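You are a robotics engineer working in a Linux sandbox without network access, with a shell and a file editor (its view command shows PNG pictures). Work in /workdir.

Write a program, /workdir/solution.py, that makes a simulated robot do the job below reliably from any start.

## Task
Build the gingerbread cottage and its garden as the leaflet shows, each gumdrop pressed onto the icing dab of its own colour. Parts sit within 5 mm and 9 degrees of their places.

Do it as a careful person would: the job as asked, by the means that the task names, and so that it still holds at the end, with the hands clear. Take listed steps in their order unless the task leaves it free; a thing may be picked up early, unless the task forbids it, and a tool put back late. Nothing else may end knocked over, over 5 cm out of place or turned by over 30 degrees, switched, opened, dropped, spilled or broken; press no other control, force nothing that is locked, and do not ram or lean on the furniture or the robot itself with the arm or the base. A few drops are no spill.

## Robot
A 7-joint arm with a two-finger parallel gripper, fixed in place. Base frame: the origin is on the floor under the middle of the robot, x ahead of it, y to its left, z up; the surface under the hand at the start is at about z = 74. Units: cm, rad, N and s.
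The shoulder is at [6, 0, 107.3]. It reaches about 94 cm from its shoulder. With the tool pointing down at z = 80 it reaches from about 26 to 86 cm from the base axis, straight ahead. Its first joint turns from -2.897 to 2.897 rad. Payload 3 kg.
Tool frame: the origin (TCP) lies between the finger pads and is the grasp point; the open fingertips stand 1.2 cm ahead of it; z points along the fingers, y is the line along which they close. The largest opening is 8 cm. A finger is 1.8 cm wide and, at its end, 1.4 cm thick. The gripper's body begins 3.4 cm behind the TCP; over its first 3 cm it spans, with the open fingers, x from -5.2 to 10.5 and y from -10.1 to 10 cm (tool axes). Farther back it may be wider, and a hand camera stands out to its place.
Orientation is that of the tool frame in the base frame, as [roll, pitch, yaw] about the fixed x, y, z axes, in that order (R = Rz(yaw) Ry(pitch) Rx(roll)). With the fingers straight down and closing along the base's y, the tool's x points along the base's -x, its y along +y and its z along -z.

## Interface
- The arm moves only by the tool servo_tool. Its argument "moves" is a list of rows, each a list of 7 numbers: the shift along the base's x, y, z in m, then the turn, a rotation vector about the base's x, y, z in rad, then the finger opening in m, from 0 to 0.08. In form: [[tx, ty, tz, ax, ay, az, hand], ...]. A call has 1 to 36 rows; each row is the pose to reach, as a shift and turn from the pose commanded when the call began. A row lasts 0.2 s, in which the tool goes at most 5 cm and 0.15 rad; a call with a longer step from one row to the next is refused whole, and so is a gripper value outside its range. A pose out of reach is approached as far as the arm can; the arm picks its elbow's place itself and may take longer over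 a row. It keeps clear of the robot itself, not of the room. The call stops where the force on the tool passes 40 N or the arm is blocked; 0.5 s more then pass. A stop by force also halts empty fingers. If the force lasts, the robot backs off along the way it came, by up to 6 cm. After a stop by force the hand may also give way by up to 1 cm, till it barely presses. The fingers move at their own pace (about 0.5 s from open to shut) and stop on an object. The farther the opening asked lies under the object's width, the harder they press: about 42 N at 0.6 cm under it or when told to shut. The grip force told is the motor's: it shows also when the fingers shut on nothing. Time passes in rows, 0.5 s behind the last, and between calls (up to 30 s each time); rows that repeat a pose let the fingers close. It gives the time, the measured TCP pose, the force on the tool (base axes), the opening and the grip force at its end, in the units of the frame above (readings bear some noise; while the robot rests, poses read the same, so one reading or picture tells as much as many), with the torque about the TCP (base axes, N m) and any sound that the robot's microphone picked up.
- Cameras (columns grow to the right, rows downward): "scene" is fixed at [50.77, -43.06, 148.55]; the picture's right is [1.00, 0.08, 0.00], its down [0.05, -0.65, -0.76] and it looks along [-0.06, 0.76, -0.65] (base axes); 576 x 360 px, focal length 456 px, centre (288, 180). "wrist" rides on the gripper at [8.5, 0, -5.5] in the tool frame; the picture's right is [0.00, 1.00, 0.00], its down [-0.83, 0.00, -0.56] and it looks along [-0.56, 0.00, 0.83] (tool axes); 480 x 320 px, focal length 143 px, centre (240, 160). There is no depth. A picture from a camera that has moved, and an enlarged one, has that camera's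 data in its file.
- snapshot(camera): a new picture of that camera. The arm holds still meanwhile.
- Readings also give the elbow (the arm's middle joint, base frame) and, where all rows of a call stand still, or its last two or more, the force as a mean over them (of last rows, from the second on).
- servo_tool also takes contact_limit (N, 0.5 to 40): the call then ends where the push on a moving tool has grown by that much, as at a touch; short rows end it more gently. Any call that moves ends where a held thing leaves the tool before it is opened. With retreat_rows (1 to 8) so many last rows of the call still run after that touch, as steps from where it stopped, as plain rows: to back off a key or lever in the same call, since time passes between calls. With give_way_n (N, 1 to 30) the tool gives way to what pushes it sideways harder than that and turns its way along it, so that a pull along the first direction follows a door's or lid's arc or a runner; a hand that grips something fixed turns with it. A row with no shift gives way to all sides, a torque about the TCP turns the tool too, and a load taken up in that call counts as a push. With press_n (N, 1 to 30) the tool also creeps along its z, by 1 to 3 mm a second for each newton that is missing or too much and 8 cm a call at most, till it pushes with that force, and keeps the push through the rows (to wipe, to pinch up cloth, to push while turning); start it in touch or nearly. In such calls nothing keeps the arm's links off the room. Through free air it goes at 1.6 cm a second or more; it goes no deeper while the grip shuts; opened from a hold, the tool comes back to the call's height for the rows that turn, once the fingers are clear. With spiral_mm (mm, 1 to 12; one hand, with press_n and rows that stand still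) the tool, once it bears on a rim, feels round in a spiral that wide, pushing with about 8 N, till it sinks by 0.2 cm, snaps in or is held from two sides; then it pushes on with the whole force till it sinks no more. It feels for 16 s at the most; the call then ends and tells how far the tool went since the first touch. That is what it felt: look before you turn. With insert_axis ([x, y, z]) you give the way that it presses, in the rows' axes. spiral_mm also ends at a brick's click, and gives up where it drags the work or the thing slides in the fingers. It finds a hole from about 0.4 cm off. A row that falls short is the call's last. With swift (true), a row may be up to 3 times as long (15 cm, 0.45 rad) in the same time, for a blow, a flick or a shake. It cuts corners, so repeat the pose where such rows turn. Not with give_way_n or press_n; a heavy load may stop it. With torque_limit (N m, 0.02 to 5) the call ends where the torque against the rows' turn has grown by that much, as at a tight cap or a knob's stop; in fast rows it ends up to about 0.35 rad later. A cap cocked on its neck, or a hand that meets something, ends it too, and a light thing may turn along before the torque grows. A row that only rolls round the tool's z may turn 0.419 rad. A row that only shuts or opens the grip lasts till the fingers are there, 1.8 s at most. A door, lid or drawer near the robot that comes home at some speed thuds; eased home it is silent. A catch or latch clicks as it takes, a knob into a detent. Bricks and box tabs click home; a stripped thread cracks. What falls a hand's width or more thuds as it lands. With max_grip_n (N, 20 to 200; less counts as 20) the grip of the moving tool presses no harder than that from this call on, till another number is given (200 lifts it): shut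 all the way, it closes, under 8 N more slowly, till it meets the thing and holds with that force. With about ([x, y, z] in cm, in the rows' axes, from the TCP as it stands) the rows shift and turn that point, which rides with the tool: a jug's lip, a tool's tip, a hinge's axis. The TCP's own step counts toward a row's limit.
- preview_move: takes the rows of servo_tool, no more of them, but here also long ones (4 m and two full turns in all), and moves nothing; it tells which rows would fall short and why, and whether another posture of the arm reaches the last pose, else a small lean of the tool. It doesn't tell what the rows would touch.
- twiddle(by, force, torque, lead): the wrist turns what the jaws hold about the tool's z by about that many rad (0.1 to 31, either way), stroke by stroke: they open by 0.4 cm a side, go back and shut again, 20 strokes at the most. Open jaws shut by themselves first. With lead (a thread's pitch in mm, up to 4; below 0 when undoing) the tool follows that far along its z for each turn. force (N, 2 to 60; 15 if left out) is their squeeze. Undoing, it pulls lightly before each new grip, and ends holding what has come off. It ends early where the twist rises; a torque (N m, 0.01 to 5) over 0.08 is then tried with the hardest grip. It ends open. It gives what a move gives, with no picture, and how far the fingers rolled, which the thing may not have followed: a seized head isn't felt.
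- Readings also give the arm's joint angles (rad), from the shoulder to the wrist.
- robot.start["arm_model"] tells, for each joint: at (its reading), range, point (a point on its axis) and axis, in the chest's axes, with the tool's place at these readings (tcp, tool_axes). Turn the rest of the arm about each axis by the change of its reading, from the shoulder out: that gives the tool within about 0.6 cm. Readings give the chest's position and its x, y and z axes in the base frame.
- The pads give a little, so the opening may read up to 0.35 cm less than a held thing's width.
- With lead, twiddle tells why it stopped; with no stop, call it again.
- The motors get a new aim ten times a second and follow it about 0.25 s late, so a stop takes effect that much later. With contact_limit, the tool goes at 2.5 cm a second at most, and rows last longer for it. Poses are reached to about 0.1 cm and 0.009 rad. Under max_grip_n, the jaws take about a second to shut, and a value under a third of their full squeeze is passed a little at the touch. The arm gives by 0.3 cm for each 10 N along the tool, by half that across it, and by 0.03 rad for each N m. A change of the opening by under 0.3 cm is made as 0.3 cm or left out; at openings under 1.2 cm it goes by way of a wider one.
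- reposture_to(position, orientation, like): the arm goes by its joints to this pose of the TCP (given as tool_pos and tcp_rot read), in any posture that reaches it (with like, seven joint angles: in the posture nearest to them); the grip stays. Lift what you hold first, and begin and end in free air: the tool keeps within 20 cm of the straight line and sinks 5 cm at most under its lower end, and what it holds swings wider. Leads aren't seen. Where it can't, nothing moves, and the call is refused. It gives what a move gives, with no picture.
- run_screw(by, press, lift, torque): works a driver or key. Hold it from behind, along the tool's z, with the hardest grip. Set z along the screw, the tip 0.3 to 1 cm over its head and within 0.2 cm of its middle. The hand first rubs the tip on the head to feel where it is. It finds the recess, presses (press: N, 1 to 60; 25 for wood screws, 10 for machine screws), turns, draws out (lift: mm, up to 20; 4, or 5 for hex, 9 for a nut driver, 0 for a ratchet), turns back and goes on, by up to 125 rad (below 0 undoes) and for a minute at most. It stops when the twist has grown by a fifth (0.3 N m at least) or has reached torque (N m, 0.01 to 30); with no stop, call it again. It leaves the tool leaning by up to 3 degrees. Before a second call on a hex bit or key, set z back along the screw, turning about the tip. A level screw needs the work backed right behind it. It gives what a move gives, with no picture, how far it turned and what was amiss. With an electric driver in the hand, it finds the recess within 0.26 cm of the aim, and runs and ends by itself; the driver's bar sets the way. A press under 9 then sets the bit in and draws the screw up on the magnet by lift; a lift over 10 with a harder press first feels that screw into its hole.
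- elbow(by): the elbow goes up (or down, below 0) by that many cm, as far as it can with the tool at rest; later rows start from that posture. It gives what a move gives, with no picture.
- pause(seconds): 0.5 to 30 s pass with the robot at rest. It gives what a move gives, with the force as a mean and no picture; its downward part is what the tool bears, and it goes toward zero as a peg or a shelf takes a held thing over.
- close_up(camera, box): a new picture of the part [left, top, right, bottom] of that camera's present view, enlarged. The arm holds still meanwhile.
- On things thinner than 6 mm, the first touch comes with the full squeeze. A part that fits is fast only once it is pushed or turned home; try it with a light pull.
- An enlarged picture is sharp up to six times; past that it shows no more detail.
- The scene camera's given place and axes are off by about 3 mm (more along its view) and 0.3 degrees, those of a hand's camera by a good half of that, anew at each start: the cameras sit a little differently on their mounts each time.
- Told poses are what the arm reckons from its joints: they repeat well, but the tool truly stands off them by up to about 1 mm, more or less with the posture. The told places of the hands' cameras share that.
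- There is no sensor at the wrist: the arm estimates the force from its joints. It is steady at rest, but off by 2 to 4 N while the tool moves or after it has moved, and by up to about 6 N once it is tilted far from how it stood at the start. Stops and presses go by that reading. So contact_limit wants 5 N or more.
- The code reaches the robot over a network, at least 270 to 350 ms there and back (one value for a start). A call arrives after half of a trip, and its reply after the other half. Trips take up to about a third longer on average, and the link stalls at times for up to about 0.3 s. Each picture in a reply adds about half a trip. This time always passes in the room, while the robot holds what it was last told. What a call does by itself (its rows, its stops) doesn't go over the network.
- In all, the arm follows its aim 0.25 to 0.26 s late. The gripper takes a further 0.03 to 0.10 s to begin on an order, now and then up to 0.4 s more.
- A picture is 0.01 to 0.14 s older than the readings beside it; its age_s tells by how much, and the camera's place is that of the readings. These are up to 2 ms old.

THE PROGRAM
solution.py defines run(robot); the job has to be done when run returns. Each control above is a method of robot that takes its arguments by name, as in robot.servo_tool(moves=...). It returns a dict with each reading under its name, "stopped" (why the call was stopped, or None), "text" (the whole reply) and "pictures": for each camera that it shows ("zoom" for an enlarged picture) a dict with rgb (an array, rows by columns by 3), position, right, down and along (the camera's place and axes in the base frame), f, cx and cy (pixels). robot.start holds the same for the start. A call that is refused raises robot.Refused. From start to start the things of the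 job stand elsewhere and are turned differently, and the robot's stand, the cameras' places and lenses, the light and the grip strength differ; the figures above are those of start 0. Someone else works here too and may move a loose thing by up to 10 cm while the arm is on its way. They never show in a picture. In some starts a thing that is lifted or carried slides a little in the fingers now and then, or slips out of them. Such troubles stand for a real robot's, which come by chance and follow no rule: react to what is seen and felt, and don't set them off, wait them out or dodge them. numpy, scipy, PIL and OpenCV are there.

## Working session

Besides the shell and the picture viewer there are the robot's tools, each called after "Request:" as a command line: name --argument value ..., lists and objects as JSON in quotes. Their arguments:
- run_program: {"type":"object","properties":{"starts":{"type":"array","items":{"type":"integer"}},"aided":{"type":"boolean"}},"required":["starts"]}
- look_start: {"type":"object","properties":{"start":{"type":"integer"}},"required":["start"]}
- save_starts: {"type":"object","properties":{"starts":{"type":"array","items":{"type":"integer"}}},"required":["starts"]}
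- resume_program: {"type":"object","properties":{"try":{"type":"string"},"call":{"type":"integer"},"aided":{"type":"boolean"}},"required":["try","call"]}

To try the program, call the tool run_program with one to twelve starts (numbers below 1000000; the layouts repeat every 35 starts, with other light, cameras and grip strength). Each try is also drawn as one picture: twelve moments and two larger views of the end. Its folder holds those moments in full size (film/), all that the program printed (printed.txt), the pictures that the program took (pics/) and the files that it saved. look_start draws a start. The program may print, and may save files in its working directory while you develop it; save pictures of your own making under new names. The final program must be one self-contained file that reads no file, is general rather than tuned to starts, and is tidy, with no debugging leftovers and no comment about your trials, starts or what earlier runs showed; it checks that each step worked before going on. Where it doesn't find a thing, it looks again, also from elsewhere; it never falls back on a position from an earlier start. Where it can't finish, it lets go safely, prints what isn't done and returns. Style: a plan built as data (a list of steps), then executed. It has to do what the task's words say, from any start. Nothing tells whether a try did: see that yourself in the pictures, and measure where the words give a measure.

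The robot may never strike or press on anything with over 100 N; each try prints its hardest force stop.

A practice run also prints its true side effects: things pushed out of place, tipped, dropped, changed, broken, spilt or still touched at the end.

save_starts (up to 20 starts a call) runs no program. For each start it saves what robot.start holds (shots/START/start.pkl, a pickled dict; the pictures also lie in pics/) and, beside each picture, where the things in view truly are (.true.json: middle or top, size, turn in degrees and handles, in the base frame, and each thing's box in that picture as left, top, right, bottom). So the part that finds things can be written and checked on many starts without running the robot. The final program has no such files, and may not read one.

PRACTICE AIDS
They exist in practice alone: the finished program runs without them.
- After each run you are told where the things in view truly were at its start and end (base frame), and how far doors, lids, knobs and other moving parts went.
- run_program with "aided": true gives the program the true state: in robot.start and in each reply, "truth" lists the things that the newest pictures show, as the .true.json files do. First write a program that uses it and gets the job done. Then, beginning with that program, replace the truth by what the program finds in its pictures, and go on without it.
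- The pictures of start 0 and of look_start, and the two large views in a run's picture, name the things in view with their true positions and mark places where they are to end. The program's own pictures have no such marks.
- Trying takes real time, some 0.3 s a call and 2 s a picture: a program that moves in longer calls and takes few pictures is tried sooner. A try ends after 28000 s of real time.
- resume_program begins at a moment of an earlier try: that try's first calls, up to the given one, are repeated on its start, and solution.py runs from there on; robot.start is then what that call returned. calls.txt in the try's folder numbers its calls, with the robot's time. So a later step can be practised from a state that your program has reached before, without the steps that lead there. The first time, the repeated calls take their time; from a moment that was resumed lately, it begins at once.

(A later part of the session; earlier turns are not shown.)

```bash
cd /workdir && cat src/d_scene.py; cat dev/main.py; cat dev/x_fence.py
```

```text
# ------------------------------------------------------------------ what is where

FULL_TURN = np.arange(45) * 2 * np.pi / 45
# how a thing is searched for: its yaws, pixels per cm, and the slack of its fit (shifts and turns, in its own axes)
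SEARCH = {
    "board": (FULL_TURN, 1.6, [0.5, 0.5, 0.02, 0.001, 0.001, 0.04]),
    "rack": (FULL_TURN, 2.0, [0.5, 0.5, 0.02, 0.001, 0.001, 0.04]),
    "roof": (FULL_TURN[:23], 3.0, [0.5, 0.5, 0.2, 0.02, 0.02, 0.05]),
    "wafer": (FULL_TURN[:23], 3.5, [0.5, 0.5, 0.3, 0.001, 0.03, 0.05]),
    "gumdrop": ([0.0], 5.0, [0.5, 0.5, 0.3, 0.001, 0.001, 0.001]),
}
LEVELS = {"board": TABLE + 2, "rack": TABLE}
IN_RACK = [0.4, 0.2, 0.03, 0.03, 0.004, 0.02]


class Thing:
    """A thing with its pose, which rides with its carrier: the rack that it stands in, or the board."""

    def __init__(self, name, carrier=None, local=None):
        self.name, self.kind, self.shape = name, name.split()[-1], SHAPES[name]
        self.carrier, self.local = carrier, local
        self.on_edge = any(name == part for content in RACKS.values() for part, _ in content)
        self.step = None  # the one that has placed it

    @property
    def T(self):
        if self.carrier is None:
            return self.local
        return None if self.carrier.T is None else self.carrier.T @ self.local

    @T.setter
    def T(self, T):
        self.local = T if self.carrier is None else inv(self.carrier.T) @ T

    @property
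    def cloud(self):
        return apply(self.T, self.shape.cloud)


def box_round(point, half, height=0.0):
    return point + np.array(list(itertools.product((-half, half), (-half, half), (-height, height))))


def clearance(tool, boxes, cloud):
    """How far each of the boxes, given in the tool's frame, is from the cloud and the table."""
    local = apply(inv(tool), cloud)
    local = local[((local > boxes[:, 0::2].min(0) - 3) & (local < boxes[:, 1::2].max(0) + 3)).all(1), None]
    beyond = np.maximum(boxes[:, 0::2] - local, local - boxes[:, 1::2])
    distance = np.linalg.norm(np.maximum(beyond, 0), axis=2) + np.minimum(beyond.max(2), 0)
    lowest = np.minimum(boxes[:, 0::2] * tool[2, :3], boxes[:, 1::2] * tool[2, :3]).sum(1) + tool[2, 3]
    return np.minimum(distance.min(0, initial=3.0), lowest - TABLE)


class Scene:
    """Knows the things on the table, finds them and moves the hand about between them."""

    def __init__(self, robot):
        self.arm = Arm(robot)
        self.camera = Camera(self.arm)
        self.board, self.leaflet = Thing("board"), Thing("leaflet")
        self.things = [self.board, self.leaflet]
        for name, content in RACKS.items():
            rack = Thing(name)
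            self.things += [rack] + [Thing(part, rack, shift(0, y, 0.8)) for part, y in content]
        self.things += [Thing(name) for name in ("roof", "roof", "wafer", *(colour + " gumdrop" for colour in DABS))]
        self.held, self.hold = None, np.eye(4)

    def others(self, *without):
        return [thing for thing in self.things if thing.T is not None and thing is not self.held and thing not in without]

    def obstacles(self, *without):
        return np.concatenate([np.zeros((0, 3))] + [thing.cloud for thing in self.others(*without)])

    def blockers(self, thing):
        """The prisms that may hide a part of the thing from the camera."""
        near = self.arm.aim[:3, 3] if thing is self.held else thing.T[:3, 3]
        prisms = [prism for other in self.others(thing) if np.linalg.norm((other.T[:3, 3] - near)[:2]) < 28
                  for prism in other.shape.placed(other.T) if prism.high - prism.low > 0.02]
        if self.held not in (None, thing):
            prisms += self.held.shape.placed(self.arm.aim @ self.hold)
        return prisms

    def boxes(self):
        """The hand with what it holds."""
        boxes = hand_boxes(self.arm.gap)
        if self.held:
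            cloud = apply(self.hold, self.held.shape.cloud)
            boxes = np.r_[boxes, [np.c_[cloud.min(0), cloud.max(0)].ravel()]]
        return boxes

    def route(self, goal):
        """Poses up, across and down to the goal, high enough to pass over everything and within reach."""
        arm, cloud, boxes, routes = self.arm, self.obstacles(), self.boxes(), []
        joints = arm.solve(goal)
        for rise, inward in itertools.product(np.arange(0, 41, 2), (0, 4, 9)):
            height = min(arm.aim[2, 3], goal[2, 3]) + rise
            start, end = (shift(z=max(0, height - T[2, 3])) @ T for T in (arm.aim, goal))
            way = arm.arc(start, end, joints, inward)
            if rise == 40 or all(clearance(T, boxes, cloud).min() > 2.5 for T in [start, way[-1], *way]):
                routes.append(arm.line(arm.aim, start, 2.5) + [start] + way + arm.line(end, goal, 2.5))
                if all(arm.solve(T) is not None for T in way[1:-1:2]):
                    return routes[-1]
                if len(routes) == 6:
                    break
        return routes[0]

    def untwist(self):
        """Goes by the joints to a plain posture higher up, if one of the ways there keeps clear of everything."""
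        arm, cloud, boxes, options = self.arm, self.obstacles(), self.boxes(), []
        upright = shift(*arm.aim[:3, 3]) @ hand_down(arm.stance(arm.aim)[2])
        for height, T in itertools.product((25, 32, 39), (arm.aim, upright)):
            T = shift(z=max(0, TABLE + height - T[2, 3])) @ T
            joints = arm.solve(T)
            if joints is not None and abs(joints[2]) < 0.4 and abs(joints[4]) < 1.0:
                way = [arm.forward(arm.joints + share * (joints - arm.joints))[0] for share in np.linspace(0, 1, 25)]
                options.append((min(clearance(tool, boxes, cloud).min() for tool in way), T, joints))
        room, T, joints = max(options, key=lambda option: option[0], default=(0, None, None))
        self.note("untwist", room, arm.joints, joints)
        if room > 1.5:
            with contextlib.suppress(arm.robot.Refused):
                arm.reposture(T, joints)

    def travel(self, goal):
        arm, stop = self.arm, None
        for _ in range(3):
            if stop or (arm.twisted() and not self.held):
                arm.move(shift(z=np.clip(TABLE + 20 - arm.aim[2, 3], 0, 6)) @ arm.aim, step=2.0)
                self.untwist()
            stop = arm.follow(self.route(goal))
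            if stop != "fell short":
                break
            self.note("short", arm.joints, (arm.tool - goal)[:3, 3])
        if stop:
            raise Trouble(f"the arm was stopped on its way ({stop})")

    def viewpoints(self, point, height, slant=0.0, facing=None):
        """Poses from which the camera looks at the point, the handiest first, each from another side."""
        arm, cloud, boxes, found = self.arm, self.obstacles(), self.boxes(), []
        headings = arm.azimuth(point) + np.arange(4) * np.pi / 2 if facing is None else facing
        for heading in headings:
            for tilt, more, extra in ((-0.3, 0, 0), (-0.3, 0, 6), (0, 0.3, 0), (0.2, 0.5, 0), (-0.6, -0.3, 0), (0, 0.4, 8)):
                eye = point + (height + extra) * (UP - np.tan(slant + more) * rot(z=heading)[:3, 0])
                T = shift(*eye) @ hand_down(heading, tilt + 0.7 * slant) @ shift(*-MOUNT[:3, 3])
                q = arm.solve(T)
                if slant + more < 1 and q is not None and q[3] > 1.0 and clearance(T, boxes, cloud).min() > 2.5:
                    found.append((abs(q[6] - arm.joints[6]) + 5 * abs(more) + 0.1 * extra, T))
                    break
        return [T for _, T in sorted(found, key=lambda pair: pair[0])]

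    def spot(self, thing, view, near, radius):
        """Searches the picture for the thing, with all that it carries. Returns a score and the pose."""
        yaws, scale, _ = SEARCH[thing.kind]
        prisms = thing.shape.prisms + [prism for other in self.things if other.carrier is thing and other is not self.held
                                       for prism in other.shape.placed(other.local)]
        taken = [(other.T, other.shape.high[:2] + min(thing.shape.high[:2]) / 2) for other in self.others(thing)
                 if other.kind in ("board", "rack") or other.name == thing.name]
        return search(view, prisms, np.r_[near[:2], LEVELS.get(thing.kind, TABLE)], radius, yaws, scale, taken)

    def refit(self, thing, views, reach, slack=None, enough=0.5):
        """Fits the thing's pose to the pictures. Returns whether it is there."""
        slack = SEARCH[thing.kind][2] if slack is None else slack
        T = shift(*thing.T[:2, 3], LEVELS[thing.kind]) @ rot(z=yaw_of(thing.T)) if thing.kind in LEVELS else thing.T
        T, share = fit(views, thing.shape, T, slack, reach, self.blockers(thing))
        self.note("refit", thing.name, share, (inv(thing.T) @ T)[:3, 3], rotvec(inv(thing.T) @ T))
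        if share > enough:
            thing.T = T
        return share > enough

    def turn_right_way(self, rack, view):
        """A rack looks the same either way round, so the outlines of the biscuits in it decide."""
        def agreement(T):
            rack.T = T
            return sum(fit([view], part.shape, part.T, IN_RACK, 0.5, self.blockers(part))[1]
                       for part in self.others() if part.carrier is rack)

        rack.T = max((rack.T, rack.T @ rot(z=np.pi)), key=agreement)

    def sweep(self, azimuth, offsets):
        """Pictures from high up, at these angles round the shoulder."""
        for offset in offsets:
            point = self.arm.polar(azimuth + offset, 60, TABLE)
            self.travel(shift(*point + 42 * UP) @ hand_down(azimuth + offset + np.pi / 2, -0.3) @ shift(*-MOUNT[:3, 3]))
            yield self.camera.shoot(apply(shift(*point) @ rot(z=azimuth + offset), box_round(0, 1) * [32, 20, 0]))

    def survey(self):
        """Finds the board, where the fixed camera points or else anywhere in reach, and then all the rest."""
        arm, fixed = self.arm, self.arm.robot.start["pictures"]["scene"]
        focus = np.array(fixed["position"]) + np.array(fixed["along"]) * (TABLE - fixed["position"][2]) / fixed["along"][2]
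        arm.move(shift(z=max(0, TABLE + 32 - arm.aim[2, 3])) @ arm.aim)
        for view in self.sweep(arm.azimuth(focus), (0, -0.4, 0.4, 0.8, -0.8, -1.2)):
            palest = view.rgb.min(2)
            self.camera.balance(view, view.rgb[palest >= np.percentile(palest, 97)])
            score, T = self.spot(self.board, view, view.eye, 26)
            if score > 0.33:
                self.board.T = T
                if self.refit(self.board, [view], 1.0):
                    break
        else:
            raise Trouble("the cake board isn't in sight")
        icing = apply(self.board.T, np.mgrid[-13:13.1, -10:10.1, 0:1].reshape(3, -1).T)
        self.camera.balance(view, view.sample(view.project(icing)[None])[0])
        calibrated, views = self.camera.calibrate(), []
        for view in self.sweep(arm.azimuth(self.board.T[:3, 3]), (-0.7, -0.35, 0, 0.35, 0.7)):
            views.append(view)
            calibrated = calibrated or self.camera.calibrate()
        self.find_leaflet()
        for thing in self.things[2:]:
            if thing.carrier is None:
                score, T = max((self.spot(thing, view, view.eye, 32) for view in views), key=lambda pair: pair[0])
                thing.T = T if score > 0.4 else None
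                self.note("survey", thing.name, score, T[:3, 3])

    def find_leaflet(self):
        """The leaflet stands behind the board and is only in the way; its foot tells where."""
        arm, middle = self.arm, self.board.T[:3, 3]
        azimuth = arm.azimuth(middle)
        near = arm.polar(azimuth, arm.radius(middle) + 24, TABLE)
        self.travel(shift(*arm.polar(azimuth, arm.radius(middle) - 5, TABLE + 36)) @ hand_down(azimuth, -0.1))
        view = self.camera.shoot(box_round(near, 34))
        foot = Prism("paper", rectangle(-21, 21, 0, 4), -0.3, 0, self.leaflet.shape.prisms[0].frame)
        score, T = search(view, [foot], near, 12, azimuth - np.pi / 2 + np.arange(-5, 6) * 0.14, 1.5)
        self.note("leaflet", score, T[:3, 3], self.camera.white, self.camera.amend[:3, 3])
        if score > 0.25:
            self.leaflet.T = T
            self.refit(self.leaflet, [view], 2.0, [2, 2, 0.05, 0.003, 0.003, 0.1])

    def locate(self, thing):
        """Finds a thing on the table afresh: where it last was, from two sides, then all over. Returns the picture."""
        for wide in (False, True):
            if wide:
                views = self.sweep(self.arm.azimuth(self.board.T[:3, 3]), (0.9, 0.55, 0.2, -0.15, -0.5, -0.85))
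                score, T = max((self.spot(thing, view, view.eye, 34) for view in views), key=lambda pair: pair[0])
                thing.T = T if score > 0.3 else None
            if thing.T is None:
                continue
            near, size = thing.T[:3, 3], max(thing.shape.high[:2])
            for viewpoint in self.viewpoints(near, 22 + size)[:2]:
                self.travel(viewpoint)
                view = self.camera.shoot(box_round(near, 8 + size / 2))
                score, T = self.spot(thing, view, near, 12)
                self.note("spot", thing.name, score, T[:3, 3] - near)
                if score > 0.4:
                    thing.T = T
                    if self.refit(thing, [view], 0.7):
                        if thing.kind == "rack":
                            self.turn_right_way(thing, view)
                        return view
        raise Trouble(f"the {thing.name} isn't in sight")

    def examine(self, thing):
        """Measures a part that should stand in its rack or on the board, a biscuit by its face. Returns the picture."""
        middle, expected, blockers = apply(thing.T, thing.shape.middle), thing.T, self.blockers(thing)
        marks = apply(expected, thing.shape.marks[:, 0] + 0.1 * unit(thing.shape.marks[:, 2:].sum(1)))

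        def hidden(T):
            return np.any([prism.hides((T @ MOUNT)[:3, 3], marks) for prism in blockers], 0).mean().round(1)

        if thing.on_edge:
            viewpoints = self.viewpoints(middle, 19, 0.65, yaw_of(expected) + np.pi / 2 + np.array([0, np.pi, 0.5, np.pi - 0.5]))
            slack, starts = [0.5, 0.1, 0.4, 0.04, 0.08, 0.03], [shift(), shift(z=1), shift(1.3), shift(-1.3)]
            starts += [shift(-2 * tilt, 0, 0.5) @ rot(y=tilt) for tilt in (0.2, -0.2, 0.4, -0.4)]
        else:
            viewpoints = self.viewpoints(middle, 19, 0.65) if thing.kind == "gumdrop" else self.viewpoints(middle, 22)
            slack, starts = [0.6, 0.6, 0.15, 0.03, 0.05, 0.08], [shift(), shift(1.2), shift(-1.2), shift(y=1.2), shift(y=-1.2)]
        for viewpoint in sorted(viewpoints, key=hidden)[:2]:
            self.travel(viewpoint)
            view = self.camera.shoot(np.r_[thing.cloud, box_round(middle, 5, 3)])
            self.refit(thing.carrier, [view], 0.4, [0.1, 0.1, 0.02, 0.001, 0.001, 0.003])
            blockers, best = self.blockers(thing), (None, 0.6)
            for start in starts:
                best = max(best, fit([view], thing.shape, thing.T @ start, slack, 0.9, blockers), key=lambda pair: pair[1])
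                if best[1] > 0.8:
                    break
            if best[0] is not None:
                self.note("examine", best[1], (inv(thing.T) @ best[0])[:3, 3], rotvec(inv(thing.T) @ best[0]))
                thing.T = best[0]
                return view
        raise Trouble(f"the {thing.name} isn't where it should be")

# ---- dev hook
import pickle, traceback, copy, time as _time
_LOG=open('log.txt','w')
def _f(x):
    if isinstance(x,(np.ndarray,np.floating,float)): return str(np.round(x,3).tolist()).replace(', ',' ')
    return str(x)
class Spy:
    def __init__(s,r): s._r=r; s.start=r.start; s.Refused=r.Refused; s.n=0; s.now=r.start.get('truth',[]); s.rec=[('start',{},s.slim(r.start))]
    def slim(s,rep):
        rep=dict(rep); rep['pictures']={k:{a:b for a,b in p.items() if a!='rgb'} for k,p in rep.get('pictures',{}).items()}; return rep
    def __getattr__(s,k):
        f=getattr(s._r,k)
        def g(**kw):
            rep=f(**kw); s.n+=1; s.rec.append((k,kw,s.slim(rep)))
            if rep.get('truth'): s.now=rep['truth']
            for l in rep['text'].split('\n'):
                if 'heard' in l: log('SOUND',l[-100:])
            if rep.get('stopped'): log('STOP',str(rep['stopped'])[:100],rep['contact_force'])
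            return rep
        return g
SPY=None
def log(*a): _LOG.write(f'{SPY.n if SPY else 0} '+' '.join(_f(x) for x in a)+'\n'); _LOG.flush()
Builder.note=lambda self,*a: log(*a)
Scene.note=lambda self,*a: log(*a)
_do=Builder.do
def _do2(self,step):
    log('=== STEP',step.part,'clock',self.arm.reply['clock'])
    SPY.states[SPY.n]=(PLAN_INDEX(step),[(t.name,None if t.carrier is None else self.things.index(t.carrier),t.local) for t in self.things],self.camera.white,self.camera.amend,self.arm.aim,self.arm.opening)
    return _do(self,step)
PLAN_INDEX=lambda step:[k for k,s in enumerate(PLAN) if s is step][0]
Builder.do=_do2
_run=run
def run(robot):
    global SPY
    SPY=Spy(robot); SPY.states={}
    try: _run(SPY)
    except Exception: log('EXC',traceback.format_exc()[-900:])
    finally:
        log('END clock',SPY.rec[-1][2].get('clock')); pickle.dump((SPY.rec,SPY.states),open('rec.pkl','wb')); pickle.dump(SPY.shots,open('shots.pkl','wb'))
_init=Builder.__init__
def _init2(self,robot):
    _init(self,robot); SPY.b=self; SPY.shots={}
Builder.__init__=_init2
_shoot=Camera.shoot
def _shoot2(self,points):
    v=_shoot(self,points); b=SPY.b
    SPY.shots[SPY.n]=([(t.name,None if t.carrier is None else b.things.index(t.carrier),t.local) for t in b.things],None if b.held is None else b.things.index(b.held),b.hold,self.white,self.amend,b.arm.aim,b.arm.gap)
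    return v
Camera.shoot=_shoot2

def _run(robot):
    b=Builder(robot); arm=b.arm; b.survey(); rng=np.random.default_rng(int(robot.start['tool_pos'][0]*100)+SEED)
    out=open('stat.txt','w')
    def bench(thing,V,reps):
        Gs={}; V=list(V)
        for a in V:
            o=dict(x=0,z=3,t=0,o=1.5,m=1.0,a=.46,h=np.pi,w=0,r=0,y=0,k=0,b=0,d=.1); o.update({w[0]:float(w[1:]) for w in a.split(',')})
            Gs[a]=(o,holds([o['x']],[o['z']],(o['h'],),[o['t']])[0][1])
        try:
            ov=b.locate(thing.carrier)
            cloud=b.around(thing,thing.T)
            def one(T): return b.strain(T)+awkwardness([T],hand_boxes(1.5),cloud)
            thing.T=thing.T@min(ways_round(thing),key=lambda turn: sum(min(9,one(stance(thing)@turn@G)) for _,G in Gs.values()))
            V=[a for a in V if one(stance(thing)@Gs[a][1])<4.5]
            G=Gs[V[0]][1]; b.size_up(thing,G,ov)
        except Exception as e: out.write(f'skip {thing.name} {e}\n'); return
        tool=stance(thing)@G; arm.heard=''
        arm.move(shift(z=3)@tool,shift(z=2)@tool,step=1.5)
        if arm.move(tool,step=.6,contact_limit=8): arm.move(shift(z=4)@tool); return
        P=stance(thing); n=0; X=False
        for rep in range(reps):
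          for a in rng.permutation(V):
            o,G=Gs[a]; at=shift(*apply(G,[0,0,.3])); s=rng.choice([-1,1])
            nat=P@shift(*rng.normal(0,[.05,.03,.04]))@at@rot(*rng.normal(0,.002,3))@inv(at)@G
            T=nat@shift(y=o['y']*s)@shift(z=.3)@rot(x=o['r']*s,z=o['w']*s)@shift(z=-.3)
            if o['k']:
                arm.opening=1.5; arm.follow([arm.aim,arm.aim,*arm.line(arm.aim,shift(z=6)@T,2.0)])
                if o['k']==2: arm.jaws(0)
                for _ in range(25*(o['k']==1)):
                    arm.jaws(8.0)
                    if arm.jaws(1.5)>1.5 and 1.025<arm.jaws(1.0)<1.1: break
                arm.opening=1.5; arm.follow([arm.aim,*arm.line(arm.aim,shift(z=2)@T,2.0),*arm.line(shift(z=2)@T,T,.6)])
            arm.opening=o['o']; arm.follow([arm.aim,arm.aim,*arm.line(arm.aim,T,.8),T])
            if 'crash' in arm.heard: out.write(f'before {a}\n'); X=True; break
            if o['m']: arm.jaws(o['m'])
            g0=arm.gap; t0=arm.reply['clock']; CLOSE(arm,o)
            X='crash' in arm.heard
            out.write(f"{thing.name.split()[0]} {n} {a} {g0} {arm.gap} {arm.grip_force} {arm.reply['clock']-t0:.1f} {int(X)}\n"); out.flush(); n+=1
            if X: break
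            if o['y'] or o['r'] or o['w']: arm.move(nat)
          if X: break
        arm.jaws(1.5); arm.move(shift(z=4)@arm.aim,step=1.2)
    for name in ('wall','window gable','doorway gable','pointed tree','forked tree','door','fence'):
        for thing in [t for t in b.things if t.name==name]:
            if name in VARIANTS: bench(thing,VARIANTS[name],REPS)
            k=('pointed tree','forked tree','door').index(name) if name in ('pointed tree','forked tree','door') else None
            if k is None or 'fence' not in VARIANTS: continue
            try:
                if 'crash' not in arm.heard or name not in VARIANTS:
                    b.take(thing,next(s for s in PLAN if s.part==name),[])
                    b.travel(shift(*apply(b.board.T,[k*8-8,0,10]))@hand_down(arm.stance(arm.aim)[2]))
                    arm.move(shift(z=-10.2+thing.shape.high[2])@arm.aim,step=1)
                    b.let_go()
                b.things.remove(thing)
            except Trouble as e: out.write(f'skip {name} {e}\n'); return
def CLOSE(arm,o):
    if o['b']==9: arm.opening=o['a']; return arm.follow([shift(z=-o['d'])@arm.aim])
    if not o['b']: return arm.jaws(o['a'])
    d=-o['d']/100
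    arm.read(arm.robot.servo_tool(moves=[[0,0,d,0,0,0,o['a']/100],[0,0,d,0,0,0,o['b']/100]])); arm.opening=o['b']; arm.aim=shift(z=-o['d'])@arm.aim
    if 'crash' in arm.reply['text']: arm.heard+='crash'
SEED=0
```

```bash
cd /workdir && cat src/b_shapes.py src/c_view.py
```

```text
# ------------------------------------------------------------------ shapes

class Prism:
    """An outline in the x-y plane of `frame`, drawn out along its z from low to high."""

    def __init__(self, colour, outline, low, high, frame=np.eye(4)):
        outline = np.array(outline, float)
        ahead = np.roll(outline, -1, 0)
        if (outline[:, 0] * ahead[:, 1] - outline[:, 1] * ahead[:, 0]).sum() < 0:
            outline = outline[::-1]
        self.colour, self.outline, self.low, self.high, self.frame = colour, outline, low, high, frame
        self.sides = np.roll(outline, -1, 0) - outline
        self.rings = apply(frame, [[[x, y, z] for x, y in outline] for z in (low, high)])

    def placed(self, T):
        return Prism(self.colour, self.outline, self.low, self.high, T @ self.frame)

    def edges(self, pitch):
        """Points along the edges, each with the edge's direction and its two faces' normals."""
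        normals = unit(np.c_[self.sides[:, 1], -self.sides[:, 0], np.zeros(len(self.sides))]) @ self.frame[:3, :3].T
        axis, rows = self.frame[:3, 2], []
        for k, normal in enumerate(normals):
            (a, b), (c, d) = self.rings[:, k], self.rings[:, (k + 1) % len(normals)]
            for start, end, other in ((a, c, -axis), (b, d, axis), (a, b, normals[k - 1])):
                length = np.linalg.norm(end - start)
                if length > 0.22:
                    count = max(1, round(length / pitch))
                    for share in (np.arange(count) + 1) / (count + 1):
                        rows.append([start + share * (end - start), (end - start) / length, normal, other])
        return np.reshape(rows, (-1, 4, 3))

    def cloud(self, pitch=0.7):
        """Points over both ends and the edges, for clearances."""
        low, high = self.outline.min(0), self.outline.max(0)
        grid = np.mgrid[low[0] + 0.2:high[0]:1.5 * pitch, low[1] + 0.2:high[1]:1.5 * pitch].reshape(2, -1).T
        grid = grid[self.contains(grid)]
        ends = [apply(self.frame, np.c_[grid, np.full(len(grid), z)]) for z in (self.low, self.high)]
        return np.concatenate([*self.rings, self.edges(pitch)[:, 0], *ends])

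    def crossings(self, a, b):
        way, to = (b - a)[:, None], self.outline[None] - a[:, None]
        det = way[..., 0] * self.sides[:, 1] - way[..., 1] * self.sides[:, 0] + 1e-12
        t = (to[..., 0] * self.sides[:, 1] - to[..., 1] * self.sides[:, 0]) / det
        s = (to[..., 0] * way[..., 1] - to[..., 1] * way[..., 0]) / det
        return ((t >= 0) & (t < 1) & (s >= 0) & (s < 1)).sum(1)

    def contains(self, points):
        return self.crossings(points, points + [313.7, 171.3]) % 2 == 1

    def hides(self, eye, points):
        """Which of the points can't be seen from eye because of this prism."""
        back = inv(self.frame)
        eye, way = apply(back, eye), apply(back, points) - apply(back, eye)
        ends = (np.array([[self.low], [self.high]]) - eye[2]) / (way[:, 2] + 1e-12)
        near, far = np.maximum(ends.min(0), 0), np.minimum(ends.max(0), 1)
        a, b = (eye[:2] + way[:, :2] * np.clip(t, 0, 1)[:, None] for t in (near, far))
        return (near < far) & ((self.crossings(a, b) > 0) | self.contains(a))


class Shape:
    """Prisms, the first one lowest, and marks: points on edges that show in a picture."""

    def __init__(self, prisms, marks=None, pitch=0.3):
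        self.prisms = prisms
        marks = marks or [(prism.colour, prism.edges(pitch)) for prism in prisms]
        self.marks = np.concatenate([rows for _, rows in marks])
        self.colours = np.concatenate([[colour] * len(rows) for colour, rows in marks])
        self.cloud = np.concatenate([prism.cloud() for prism in prisms])
        self.low, self.high = self.cloud.min(0), self.cloud.max(0)
        self.middle = (self.low + self.high) / 2

    def placed(self, T):
        return [prism.placed(T) for prism in self.prisms]


def rectangle(x0, x1, y0, y1):
    return [(x0, y0), (x1, y0), (x1, y1), (x0, y1)]


def block(colour, x0, x1, y0, y1, z0, z1):
    return Prism(colour, rectangle(x0, x1, y0, y1), z0, z1)


def circle(radius, x=0.0, y=0.0, count=16):
    angles = np.arange(count) * 2 * np.pi / count
    return np.c_[x + radius * np.cos(angles), y + radius * np.sin(angles)]


def plate(colour, half):
    """An upright biscuit, given by the right half of its outline, with its foot's middle at the origin."""
    outline = half + [(-x, z) for x, z in half[::-1] if x]
    return Shape([Prism(colour, outline, -0.3, 0.3, rot(x=np.pi / 2))], pitch=0.2)


def notch(x, mouth, floor):
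    lip = mouth + np.sign(floor - mouth) * 0.28
    return [(x - 0.53, mouth), (x - 0.34, lip), (x - 0.34, floor), (x + 0.34, floor), (x + 0.34, lip), (x + 0.53, mouth)]


def gumdrop(colour):
    """A stack of discs; its marks lie on the smooth skin, with normals a little to either side."""
    profile = np.array([(1.02, 0), (1.01, 0.4), (1.0, 0.8), (0.98, 1.25), (0.88, 1.54), (0.7, 1.78), (0.37, 1.92), (0, 1.95)])
    discs = [Prism(colour, circle(r1), z0, z1) for (_, z0), (r1, z1) in zip(profile[:-2], profile[1:])]
    rows = []
    for k, (radius, z) in enumerate(profile[:-1]):
        below = np.array([0, -1.0]) if k == 0 else unit((profile[k] - profile[k - 1])[::-1] * [1, -1])
        above = unit((profile[k + 1] - profile[k])[::-1] * [1, -1])
        for angle in np.arange(32) * np.pi / 16:
            turn, side = rot(z=angle)[:3, :3], np.pi / 32
            rows.append(np.array([[radius, 0, z], [0, 1, 0], [below[0], 0, below[1]], [above[0], 0, above[1]]]) @ turn.T)
            middle, along = (profile[k] + profile[k + 1]) / 2, unit(profile[k + 1] - profile[k])
            rows.append(np.array([[middle[0], 0, middle[1]], [along[0], 0, along[1]],
                                  [above[0], -side, above[1]], [above[0], side, above[1]]]) @ turn.T)
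    return Shape(discs, [(colour, np.array(rows))])


def rim(prism, pitch, side):
    """Marks round the prism's top that count as an outline from anywhere above; side is -1 round a hole."""
    rows = prism.edges(pitch)
    rows = rows[rows[:, 3, 2] > 0.5]
    rows[:, 2] = 0.01 * side * rows[:, 2] - UP
    return rows


def board():
    """The cake board, with the middle of its iced top at the origin."""
    slots = [block("dark", x - a, x + a, y - b, y + b, -0.01, 0) for x, y, a, b in SLOTS]
    dabs = [Prism(colour, circle(1.21, x, y, 24), 0, 0.2) for colour, (x, y) in DABS.items()]
    marks = [("white", rim(slot, 0.3, -1)) for slot in slots] + [(dab.colour, dab.edges(0.4)) for dab in dabs]
    marks.append(("foil", rim(block("foil", -14.48, 14.48, -11.98, 11.98, -1.21, -1.2), 1.2, 1)))
    return Shape([block("white", -14, 14, -11.5, 11.5, -2, -0.01)] + slots + dabs, marks)


SLOTS = [(-8.7, 3.5, 0.33, 6.46), (-0.3, 3.5, 0.33, 6.46), (-6.1, -3.4, 0.33, 1.26),
         (9.0, 5.5, 1.46, 0.33), (-10.0, -9.5, 3.06, 0.33), (1.2, -9.5, 3.06, 0.33)]
DABS = {"red": (2.5, -5.2), "yellow": (7.0, -3.0), "green": (7.5, -8.0), "purple": (11.6, -5.2)}
GABLE = notch(4.2, 0, 3.1) + [(5.8, 0), (5.8, 2.8), (6.67, 3.35), (7.78, 4.62), (7.22, 5.1), (6.56, 4.48), (0.2, 9.8)]
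BOUGHS = [(1.4, 1.2), (3.2, 1.2), (1.8, 3.4), (2.6, 3.4), (1.35, 5.4), (1.9, 5.4)]
SHAPES = {
    "board": board(),
    "wall": plate("biscuit", [(6.4, 0), (6.4, 6.9)] + notch(4.8, 6.9, 3.9)[::-1]),
    "window gable": plate("biscuit", GABLE),
    "doorway gable": plate("biscuit", [(0, 4.3), (0.92, 3.92), (1.3, 3.0), (1.3, 0)] + GABLE),
    "door": plate("red", [(1.2, 0), (1.2, 3.9), (1.11, 4.36), (0.85, 4.75), (0.46, 5.01), (0, 5.1)]),
    "forked tree": plate("fir", [(1.4, 0)] + [(x, z + 1) for x, z in BOUGHS] + [(0.95, 8)] + notch(0, 8, 4.4)[:2:-1]),
    "pointed tree": plate("fir", notch(0, 0, 3.6)[3:] + [(1.4, 0)] + BOUGHS + [(0, 8.6)]),
    "fence": plate("biscuit", [(3, 0), (3, 3.4), (2.25, 4.2), (1.5, 3.4), (0.75, 4.2), (0, 3.4)]),
    "roof": Shape([block("biscuit", -4.15, 4.15, -6.4, 6.4, 0, 0.6)]
                  + [block("pink", -0.83, 0.83, y - 0.83, y + 0.83, 0.6, 2.0) for y in (-4, 0, 4)]),
    "wafer": Shape([Prism("wafer", circle(0.7), -6, 6, shift(z=0.7) @ rot(y=np.pi / 2))]),
    "big rack": Shape([block("dark", -6.45, 6.45, -8.0, 8.0, 0, 2.0)]),
    "small rack": Shape([block("dark", -3.7, 3.7, -8.9, 8.9, 0, 2.0)]),
    "leaflet": Shape([Prism("paper", rectangle(-21, 21, 0, 29.7), -0.3, 0, rot(x=1.09))], pitch=1.0),
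    **{colour + " gumdrop": gumdrop(colour) for colour in DABS},
}
RACKS = {
    "big rack": [("wall", -5.7), ("wall", -1.9), ("window gable", 1.9), ("doorway gable", 5.7)],
    "small rack": [("forked tree", -7.2), ("pointed tree", -3.6), ("door", 0), ("fence", 3.6), ("fence", 7.2)],
}


def hand_boxes(gap):
    """The hand as boxes (x0, x1, y0, y1, z0, z1) in the tool's frame: fingers first."""
    finger = [(0.9, 0, 1.4, -0.7, 1.2), (1.0, 0.7, 1.8, -1.3, -0.7), (1.0, 1.0, 2.2, -1.9, -1.3), (1.1, 1.1, 2.6, -3.4, -1.9)]
    boxes = [(-x, x, *sorted((side * (gap / 2 + a), side * (gap / 2 + b))), z0, z1)
             for x, a, b, z0, z1 in finger for side in (-1, 1)]
    return np.array(boxes + [(-2.0, 2.0, -10.1, 10.1, -6.0, -3.4), (-3.0, 3.0, -10.3, 10.3, -11, -6.0),
                             (-5.3, -2.0, -2.5, 2.5, -7.0, -3.4), (6.8, 10.7, -1.6, 1.6, -9.5, -4.6),
                             (2.0, 7.0, -1.0, 1.0, -9.5, -6.5), (-6.0, 6.0, -6.0, 6.0, -28, -10.5)])


def pads(gap):
    """The two dark finger pads in the tool's frame."""
    outline = [(-0.9, -0.6), (0.9, -0.6), (0.9, 0.88), (0.58, 1.2), (-0.58, 1.2), (-0.9, 0.88)]
    return Shape([Prism("dark", outline, low, low + 0.95, rot(x=np.pi / 2)) for low in (gap / 2, -gap / 2 - 0.95)], pitch=0.15)


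# ------------------------------------------------------------------ pictures

# log(red / green), log(blue / green), their spread, least and most brightness, all against the board's white
COLOURS = {
    "table": (0.07, -0.34, 0.06, 0.3, 2), "tray": (-0.42, 0.24, 0.2, 0.2, 2), "white": (0, 0, 0.06, 0.55, 2),
    "paper": (0.02, -0.09, 0.06, 0.45, 2), "dark": (-0.09, 0.05, 0.14, 0, 0.38), "biscuit": (0.48, -0.47, 0.11, 0.12, 2),
    "pink": (0.45, 0.19, 0.11, 0.3, 2), "wafer": (0.24, -0.5, 0.06, 0.3, 2), "fir": (-0.5, -0.48, 0.15, 0.08, 2),
    "red": (1.1, 0.0, 0.25, 0.2, 2), "yellow": (0.18, -1.25, 0.25, 0.3, 2), "green": (-0.75, -0.64, 0.2, 0.2, 2),
    "purple": (0.53, 0.68, 0.2, 0.15, 2), "foil": (0, 0.04, 0.06, 0.3, 2),
}
MOUNT = shift(8.5, 0, -5.56) @ rot(y=-0.597) @ rot(z=np.pi / 2)


def strangeness(rgb, colour):
    """How many spreads the white-balanced pixels lie from the colour."""
    red, blue, spread, least, most = COLOURS[colour]
    logs = np.log(rgb + 0.01)
    bright = rgb.max(-1)
    hue = np.hypot(logs[..., 0] - logs[..., 1] - red, (logs[..., 2] - logs[..., 1] - blue) / 1.3) / spread
    return np.hypot(hue, np.maximum(np.maximum(least - bright, bright - most), 0) / 0.06)


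def likeness(rgb, colour):
    return 1 / (1 + (strangeness(rgb, colour) / 1.7) ** 4)


class View:
    """One picture of the wrist camera, white-balanced, with the camera's corrected pose."""

    def __init__(self, picture, white, amend, gap):
        self.told = shift(*picture["position"])
        axes = np.array([picture[key] for key in ("right", "down", "along")]).T
        self.told[:3, :3] = Rotation.from_matrix(axes).as_matrix()
        self.f, self.centre = picture["f"], np.array([picture["cx"], picture["cy"]]) - 0.5
        self.rgb = (np.asarray(picture["rgb"]) / white).astype(np.float32)
        self.T = self.told @ amend
        self.tool = self.told @ inv(MOUNT)
        boxes = hand_boxes(gap)[:9] + [-0.15, 0.15, -0.05, 0.05, -0.1, 0.15]
        self.hand = [block("white", *box).placed(self.tool) for box in boxes]

    @property
    def eye(self):
        return self.T[:3, 3]

    def project(self, points):
        local = apply(inv(self.T), points)
        return self.centre + self.f * local[..., :2] / np.maximum(local[..., 2:], 0.05)

    def sample(self, pixels):
        pixels = pixels.astype(np.float32)
        return cv2.remap(self.rgb, pixels[..., 0], pixels[..., 1], cv2.INTER_LINEAR, borderValue=(1, 0, 1))

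    def shows(self, points, blockers=(), border=5):
        pixels = self.project(points)
        seen = ((pixels > border) & (pixels < np.array(self.rgb.shape[1::-1]) - border)).all(1)
        for prism in [*blockers, *self.hand]:
            seen[seen] = ~prism.hides(self.eye, points[seen])
        return seen

    def top_view(self, centre, half, scale):
        """The level plane through centre as this picture shows it: rows along y, columns along x."""
        steps = (np.arange(2 * half + 1) - half) / scale
        return self.sample(self.project(centre + np.dstack([*np.meshgrid(steps, steps), np.zeros((len(steps),) * 2)])))


def stencil(prisms, eye, centre, half, scale):
    """Which prism, counted from 1, the top view round centre would show at each pixel."""
    labels = np.zeros((2 * half + 1,) * 2, np.uint8)
    floor = prisms[0].rings[..., 2].max()
    for label, prism in enumerate(prisms, 1):
        rings = prism.rings.copy()
        if label > 1:
            rings[..., 2] = np.maximum(rings[..., 2], floor)
        flat = eye + (rings - eye) * ((centre[2] - eye[2]) / np.minimum(rings[..., 2:] - eye[2], -1))
        low, high = np.round(((flat - centre)[..., :2] * scale + half) * 16).astype(np.int32)
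        for polygon in (low, high, *np.stack([low, high, np.roll(high, -1, 0), np.roll(low, -1, 0)], 1)):
            cv2.fillPoly(labels, [polygon], label, shift=4)
    return labels


def match(view, prisms, near, radius, yaws, scale, taken):
    """The best score, and its pose, of the prisms' coloured silhouette over places round near and the yaws."""
    corners = np.concatenate([prism.rings.reshape(-1, 3) for prism in prisms])
    centre = near + UP * prisms[0].rings[..., 2].max()
    slant = np.linalg.norm((view.eye - near)[:2]) / (view.eye[2] - near[2])
    size = 1.25 * np.linalg.norm(corners[:, :2], axis=1).max() + np.ptp(corners[:, 2]) * min(slant, 1.5) + 1.5
    half, span = int(size * scale), int(np.ceil(radius * scale))
    top = view.top_view(centre, half + span, scale)
    colours = np.array([""] + [prism.colour for prism in prisms])
    maps = {colour: likeness(top, colour) for colour in set(colours[1:])}
    ground = np.maximum(likeness(top, "table"), likeness(top, "tray")) - maps[colours[1]]
    steps = (np.arange(2 * span + 1) - span) / scale
    places = near[:2] + np.dstack(np.meshgrid(steps, steps))
    barred = np.zeros(places.shape[:2], bool)
    for T, extent in taken:
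        barred |= (np.abs((places - T[:2, 3]) @ rot(z=yaw_of(T))[:2, :2]) < extent).all(2)
    best = (-1.0, shift(*near))
    for yaw in yaws:
        labels = stencil([prism.placed(shift(*near) @ rot(z=yaw)) for prism in prisms], view.eye, centre, half, scale)
        away = cv2.distanceTransform((labels == 0).astype(np.uint8), cv2.DIST_L2, 3)
        ring = ((away > 0) & (away <= max(0.7 * scale, 2))).astype(np.float32)
        masks = {colour: (colours[labels] == colour).astype(np.float32) for colour in maps}
        weights = {colour: mask.sum() ** 0.3 for colour, mask in masks.items() if mask.any()}
        body = sum(cv2.matchTemplate(maps[colour], masks[colour] * (weight / masks[colour].sum()), cv2.TM_CCORR)
                   for colour, weight in weights.items()) / sum(weights.values())
        scores = body * (1 + cv2.matchTemplate(ground, ring / ring.sum(), cv2.TM_CCORR)) / 2
        scores[barred] = -1
        where = np.unravel_index(scores.argmax(), scores.shape)
        if scores[where] > best[0]:
            best = (float(scores[where]), shift(*places[where], near[2]) @ rot(z=yaw))
    return best


def search(view, prisms, near, radius, yaws, scale, taken=()):
    """Looks for a thing that stands within radius of near, but not in the `taken` rectangles (pose, half size)."""
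    score, T = match(view, prisms, near, radius, yaws, scale, taken)
    if np.linalg.norm(T[:3, 3] - near) > 3:
        score, T = match(view, prisms, T[:3, 3], 4, yaws, scale, taken)
    fine = yaw_of(T) + np.arange(-3, 4) * 0.035 if len(yaws) > 1 else yaws
    return match(view, prisms, T[:3, 3], 1.2, fine, 2 * scale, taken)


def trace(view, shape, T, reach, blockers):
    """For the marks in view: their points, their normals in the picture and up to three edges found along those."""
    points, along, first, second = (shape.marks @ T[:3, :3].T).transpose(1, 0, 2)
    points = points + T[:3, 3]
    sight = unit(view.eye - points)
    facing = np.sort([(first * sight).sum(1), (second * sight).sum(1)], 0)
    outline = facing[0] <= 0
    crease = (facing[0] > 0.2) & ((first * second).sum(1) < 0.6)
    keep = (facing[1] > 0) & (outline | crease) & (np.abs((along * sight).sum(1)) < 0.995)
    outward = unit(first + second)
    keep[keep] = view.shows((points + 0.1 * outward + 0.05 * sight)[keep], [*shape.placed(T), *blockers])
    for prism in blockers:
        alike = keep & outline & (shape.colours == prism.colour)
        if alike.any():
            keep[alike] = ~prism.hides(view.eye, (points + 0.06 * outward - 25 * sight)[alike])
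    if not keep.any():
        return None
    points, along, outward, outline, colours = (a[keep] for a in (points, along, outward, outline, shape.colours))
    pixels = view.project(points)
    tangent = unit(view.project(points + 0.01 * along) - pixels)
    normal = tangent[:, ::-1] * [1, -1]
    normal *= np.sign(((view.project(points + 0.01 * outward) - pixels) * normal).sum(1))[:, None]
    zoom = view.f / apply(inv(view.T), points)[:, 2]
    limit = np.clip(reach * zoom, 2.0, 45)
    steps = np.arange(-np.ceil(limit.max()) - 4, np.ceil(limit.max()) + 4.1, 0.5)
    lines = pixels[:, None] + steps[:, None] * normal[:, None]
    profile = sum(view.sample(lines + side * tangent[:, None]) for side in (-1.2, 0, 1.2)) / 3
    smooth = ndimage.gaussian_filter1d(profile, 1.5, axis=1)
    slope = np.linalg.norm(ndimage.gaussian_filter1d(profile, 1.8, axis=1, order=1), axis=2)
    strange = np.zeros_like(slope)
    for colour in set(colours):
        strange[colours == colour] = strangeness(smooth[colours == colour], colour)
    light = smooth.mean(2)
    inside, outside = np.roll(strange, 5, 1), np.roll(strange, -5, 1)
    drop = np.where((colours == "white")[:, None], (np.roll(light, 4, 1) - np.roll(light, -4, 1)) * 25, outside - inside)
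    suits = np.where(outline[:, None], np.clip(drop / 2, 0, 1), 0.5 * (outside < 2.2)) * (inside < 2.6)
    peak = (slope > np.roll(slope, 1, 1)) & (slope >= np.roll(slope, -1, 1)) & (np.abs(steps) <= limit[:, None])
    merit = peak * suits * np.clip(slope / 0.03 - 0.2, 0, 1) ** 0.5 * (1 + np.minimum(slope, 0.1) * 5) / 1.5
    rows, picks = np.arange(len(points))[:, None], np.clip(np.argsort(-merit, 1)[:, :3], 1, len(steps) - 2)
    a, b, c = (slope[rows, picks + k] for k in (-1, 0, 1))
    offsets = steps[picks] + 0.5 * np.clip(0.5 * (a - c) / (a - 2 * b + c - 1e-9), -1, 1)
    return dict(points=shape.marks[keep, 0], normal=normal, zoom=zoom, noise=np.hypot(0.35, 0.015 * zoom), outline=outline,
                merit=merit[rows, picks], found=(pixels * normal).sum(1)[:, None] + offsets)


def misfit(view, sighting, T, tolerance, swell=0.0):
    """Each mark's distance from the likeliest edge, in units of its noise, and the weight that it earns."""
    noise = sighting["noise"][:, None]
    expected = (view.project(apply(T, sighting["points"])) * sighting["normal"]).sum(1)[:, None]
    gaps = expected + swell * noise * sighting["outline"][:, None] - sighting["found"]
    weights = sighting["merit"] / (1 + (gaps / np.hypot(1.5 * noise, tolerance * sighting["zoom"][:, None])) ** 2) ** 2
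    rows, picks = np.arange(len(gaps)), weights.argmax(1)
    return (gaps / noise)[rows, picks], weights[rows, picks]


def adjust(views, shape, place, slack, reach, blockers=(), blur=1.0):
    """Fits numbers, expected within slack of zero, so that the shape's edges meet those in the pictures.

    place(numbers, view) gives the shape's pose for a view. Blur may swell the outline a little in each picture.
    Returns the numbers and the share of the outline that was found.
    """
    count = len(slack)
    slack = np.r_[slack, np.full(len(views), blur)]
    numbers = np.zeros(len(slack))
    for scope in (reach, reach / 2, min(reach / 4, 0.1)):
        sightings = [(k, view, trace(view, shape, place(numbers[:count], view), scope, blockers))
                     for k, view in enumerate(views, count)]
        sightings = [entry for entry in sightings if entry[2]]
        for tolerance in scope * np.array([0.8, 0.5, 0.3, 0.15, 0.1]):
            normal, pull = np.eye(len(slack)), -numbers / slack
            for k, view, sighting in sightings:
                gaps, weights = misfit(view, sighting, place(numbers[:count], view), tolerance, numbers[k])
                tries = numbers[:count] + 1e-3 * np.r_[np.zeros((1, count)), np.diag(slack[:count])]
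                pixels = np.array([view.project(apply(place(row, view), sighting["points"])) for row in tries])
                slopes = np.zeros((len(gaps), len(slack)))
                slopes[:, :count] = (((pixels[1:] - pixels[0]) * sighting["normal"]).sum(2) * 1e3 / sighting["noise"]).T
                slopes[:, k] = sighting["outline"] * blur
                weights = weights * min(1, 40 / len(gaps)) / (1 + (tolerance / 0.06) ** 2)
                normal += slopes.T @ (slopes * weights[:, None])
                pull -= slopes.T @ (gaps * weights)
            numbers = numbers + slack * np.linalg.solve(normal, pull)
    hits = []
    for k, view, sighting in sightings:
        gaps, weights = misfit(view, sighting, place(numbers[:count], view), 0.03, numbers[k])
        hits += list(((np.abs(gaps) < 3.5) & (weights > 0.01))[sighting["outline"]])
    return numbers[:count], sum(hits) / max(len(hits), 12)


def fit(views, shape, T, slack, reach, blockers=()):
    """The shape's pose near T; slack is how far it may be shifted along and turned about its own axes."""
    numbers, share = adjust(views, shape, lambda x, view: T @ pose(x[:3], x[3:]), slack, reach, blockers)
    return T @ pose(numbers[:3], numbers[3:]), share


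def slide(view, shape, hold, blockers):
    """How far a held part has slid out along the fingers, going by the ends of its outline."""
    slides = np.arange(-0.1, 1.0, 0.025)
    sighting = trace(view, shape, view.tool @ shift(z=0.35) @ hold, 0.7, blockers)
    if sighting is None:
        return 0.0
    expected = np.array([(view.project(apply(view.tool @ shift(z=z) @ hold, sighting["points"])) * sighting["normal"]).sum(1)
                         for z in slides])
    rate = np.abs(expected[-1] - expected[0]) / np.ptp(slides) + 1e-6
    gaps = (expected[..., None] - sighting["found"]) / rate[:, None]
    votes = (sighting["merit"] / (1 + (gaps / 0.08) ** 2) ** 2).max(2)
    scores = votes[:, sighting["outline"] & (rate > 0.3 * sighting["zoom"])].sum(1)
    return slides[scores.argmax()] if scores.max() > scores[np.abs(slides) < 0.13].max() + 0.9 else 0.0


class Camera:
    """The wrist camera. Every picture also tells the arm where its commanded pose really lies."""

    def __init__(self, arm):
        self.arm = arm
        self.white = np.array([200.0, 200.0, 195.0])
        self.amend = np.eye(4)
        self.lens = View(arm.robot.start["pictures"]["wrist"], self.white, self.amend, arm.gap)

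    def shoot(self, points):
        """A picture that is enlarged to just hold the points."""
        size = np.array(self.lens.rgb.shape[1::-1], float)
        self.lens.T = self.arm.aim @ MOUNT
        pixels = np.clip(self.lens.project(points), 0, size)
        half = size * np.clip(1.12 * (np.ptp(pixels, axis=0) / size).max(), 1 / 6, 1) / 2
        middle = np.clip((pixels.min(0) + pixels.max(0)) / 2, half, size - half)
        reply = self.arm.robot.close_up(camera="wrist", box=[float(v) for v in (*middle - half, *middle + half)])
        view = View(reply["pictures"]["zoom"], self.white, self.amend, self.arm.gap)
        self.arm.rebase(view.tool)
        return view

    def balance(self, view, whites):
        """Takes these colours of the picture as white, in it and from now on."""
        tint = np.median(whites, 0)
        view.rgb /= tint
        self.white = self.white * tint

    def calibrate(self):
        """Finds how the camera sits on its mount from where it sees the finger pads."""
        gap = self.arm.jaws(3.0)
        view = self.shoot(apply(self.arm.aim, 1.2 * pads(gap).cloud))
        view.hand = view.hand[2:]
        numbers, share = adjust([view], pads(gap), lambda x, _: view.told @ inv(pose(x[:3], x[3:])) @ inv(MOUNT),
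                                [0.15] * 3 + [0.002] * 3, 0.4)
        if share > 0.5:
            self.amend = pose(numbers[:3], numbers[3:])
        return share > 0.5
```

```bash
cd /workdir && grep -l max_grip dev/* 2>/dev/null; ls dev; ls runs | tail -5; cat dev/sum.py; cat dev/st5.py
```

```text
dev/h3.py
dev/r1.py
dev/x_touch.py
an.py
an2.py
an3.py
an4.py
an5.py
an6.py
b1.py
b2.py
b3.py
b4.py
base.py
c1.py
c2.py
cal1.py
cal2.py
cal3.py
ch.py
ch2.py
col1.py
d1.py
d2.py
d3.py
ds.py
e1.py
e2.py
e3.py
e_tmp.py
ed.py
f1.py
f2.py
first2.py
g1.py
g2.py
g3.py
g4.py
g5.py
g6.py
g7.py
g8.py
h1.py
h2.py
h3.py
hook.py
j1.py
j2.py
j3.py
j4.py
k1.py
l1.py
l2.py
lib.py
ls.sh
main.py
mkres.py
mont.py
o1.py
o2.py
o3.py
o4.py
p1.py
p2.py
p3.py
p4.py
p5.py
p6.py
p7.py
p8.py
q1.py
r1.py
r2.py
r3.py
res.sh
rp.py
s1.py
s2.py
s3.py
s4.py
s5.py
sl.py
st.py
st2.py
st3.py
st4.py
st5.py
sum.py
t1.py
t2.py
t3.py
t4.py
t5.py
t6.py
tools.py
tr.py
v1.py
var.txt
w1.py
w2.py
w3.py
x_air.py
x_bend.py
x_bend2.py
x_drift.py
x_fence.py
x_grip.py
x_miss.py
x_miss2.py
x_press.py
x_push.py
x_rack.py
x_replay.py
x_replay2.py
x_scan.py
x_stat.py
x_stat2.py
x_touch.py
x_whip.py
z1.py
z2.py
z3.py
108_start174
108_start176
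109_start176
110_start173
110_start176
import sys,glob,re
for d in sorted(glob.glob(f'/workdir/runs/{sys.argv[1]}*')):
    o=d.split('/')[-1]+':'; P=None
    for l in open(d+'/log.txt'):
        w=l.split()
        if len(w)<2 or not w[0].isdigit(): continue
        n=w[0]
        if w[1]=='===': o+=f' |{n} '+''.join(x[:3] for x in w[3:w.index('clock')][:1])+' '
        elif w[1]=='stage': o+=('s' if w[2]=='None' else 'S')+(f'{float(w[3]):.2f}'[1:] if float(w[3])>.15 else '')
        elif w[1]=='entry': o+='e'
        elif w[1]=='slid': o+=f'~{float(w[3]):.1f}'
        elif w[1]=='pinch': o+='P' if float(w[2])>.52 else ''
        elif w[1]=='gauge': o+=('G' if w[2]!='None' else '')+(f'g{float(w[3]):.2f}' if abs(float(w[3]))>.1 else '')
        elif w[1]=='sight' and w[2]=='False': o+='B'
        elif w[1]=='inspect':
            if float(w[2])>.22 or float(w[3])>.06: o+=f'({float(w[2]):.2f} r{float(w[3]):.2f})'
        elif w[1]=='trouble': o+=f'<{n} '+' '.join(w[2:])[:70].replace('the ','')+'>'
        elif w[1]=='SOUND': o+=f'!' if 'snap' in l else f'<{n} {l.strip().split("SOUND")[1][-40:]}>'
        elif w[1]=='press': P=l
        elif w[1]=='STOP' and 'as much as was asked' not in l: o+=f'<{n} STOP {l.split(":")[1][:32] if ":" in l else l[:50]}>'
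        elif w[1]=='EXC': o+=' EXC '+[x for x in open(d+'/log.txt').read().split('EXC')[1].split('\n') if x.strip()][-2][-80:]
        elif w[1]=='END': o+=f' END {n}'
    p=open(d+'/printed.txt').read().strip()
    print(o+('\n   PRINTED: '+p[-300:] if p else ''))
import sys,glob,collections
S=collections.defaultdict(list)
for r in sys.argv[1:]:
  for d in sorted(glob.glob(f'/workdir/runs/{r}*')):
    for w in (l.split() for l in open(d+'/stat.txt')):
        if len(w)!=8 or w[0]=='skip': print(d[-12:],' '.join(w)); continue
        S[w[0],w[2].split(',k')[-1],w[3]].append(w)
for k in sorted(S):
    v=S[k]; F=[w for w in v if w[7]=='1' or float(w[5])>15]; ok=[float(w[5]) for w in v if w not in F]
    print(*k,'n',len(v),'soft F',min(ok or [0]),max(ok or [0]),'FULL',len(F),*[f"{w[4]}/{w[5]}/t{w[6]}{'X'*int(w[7])}" for w in F][:4])
```

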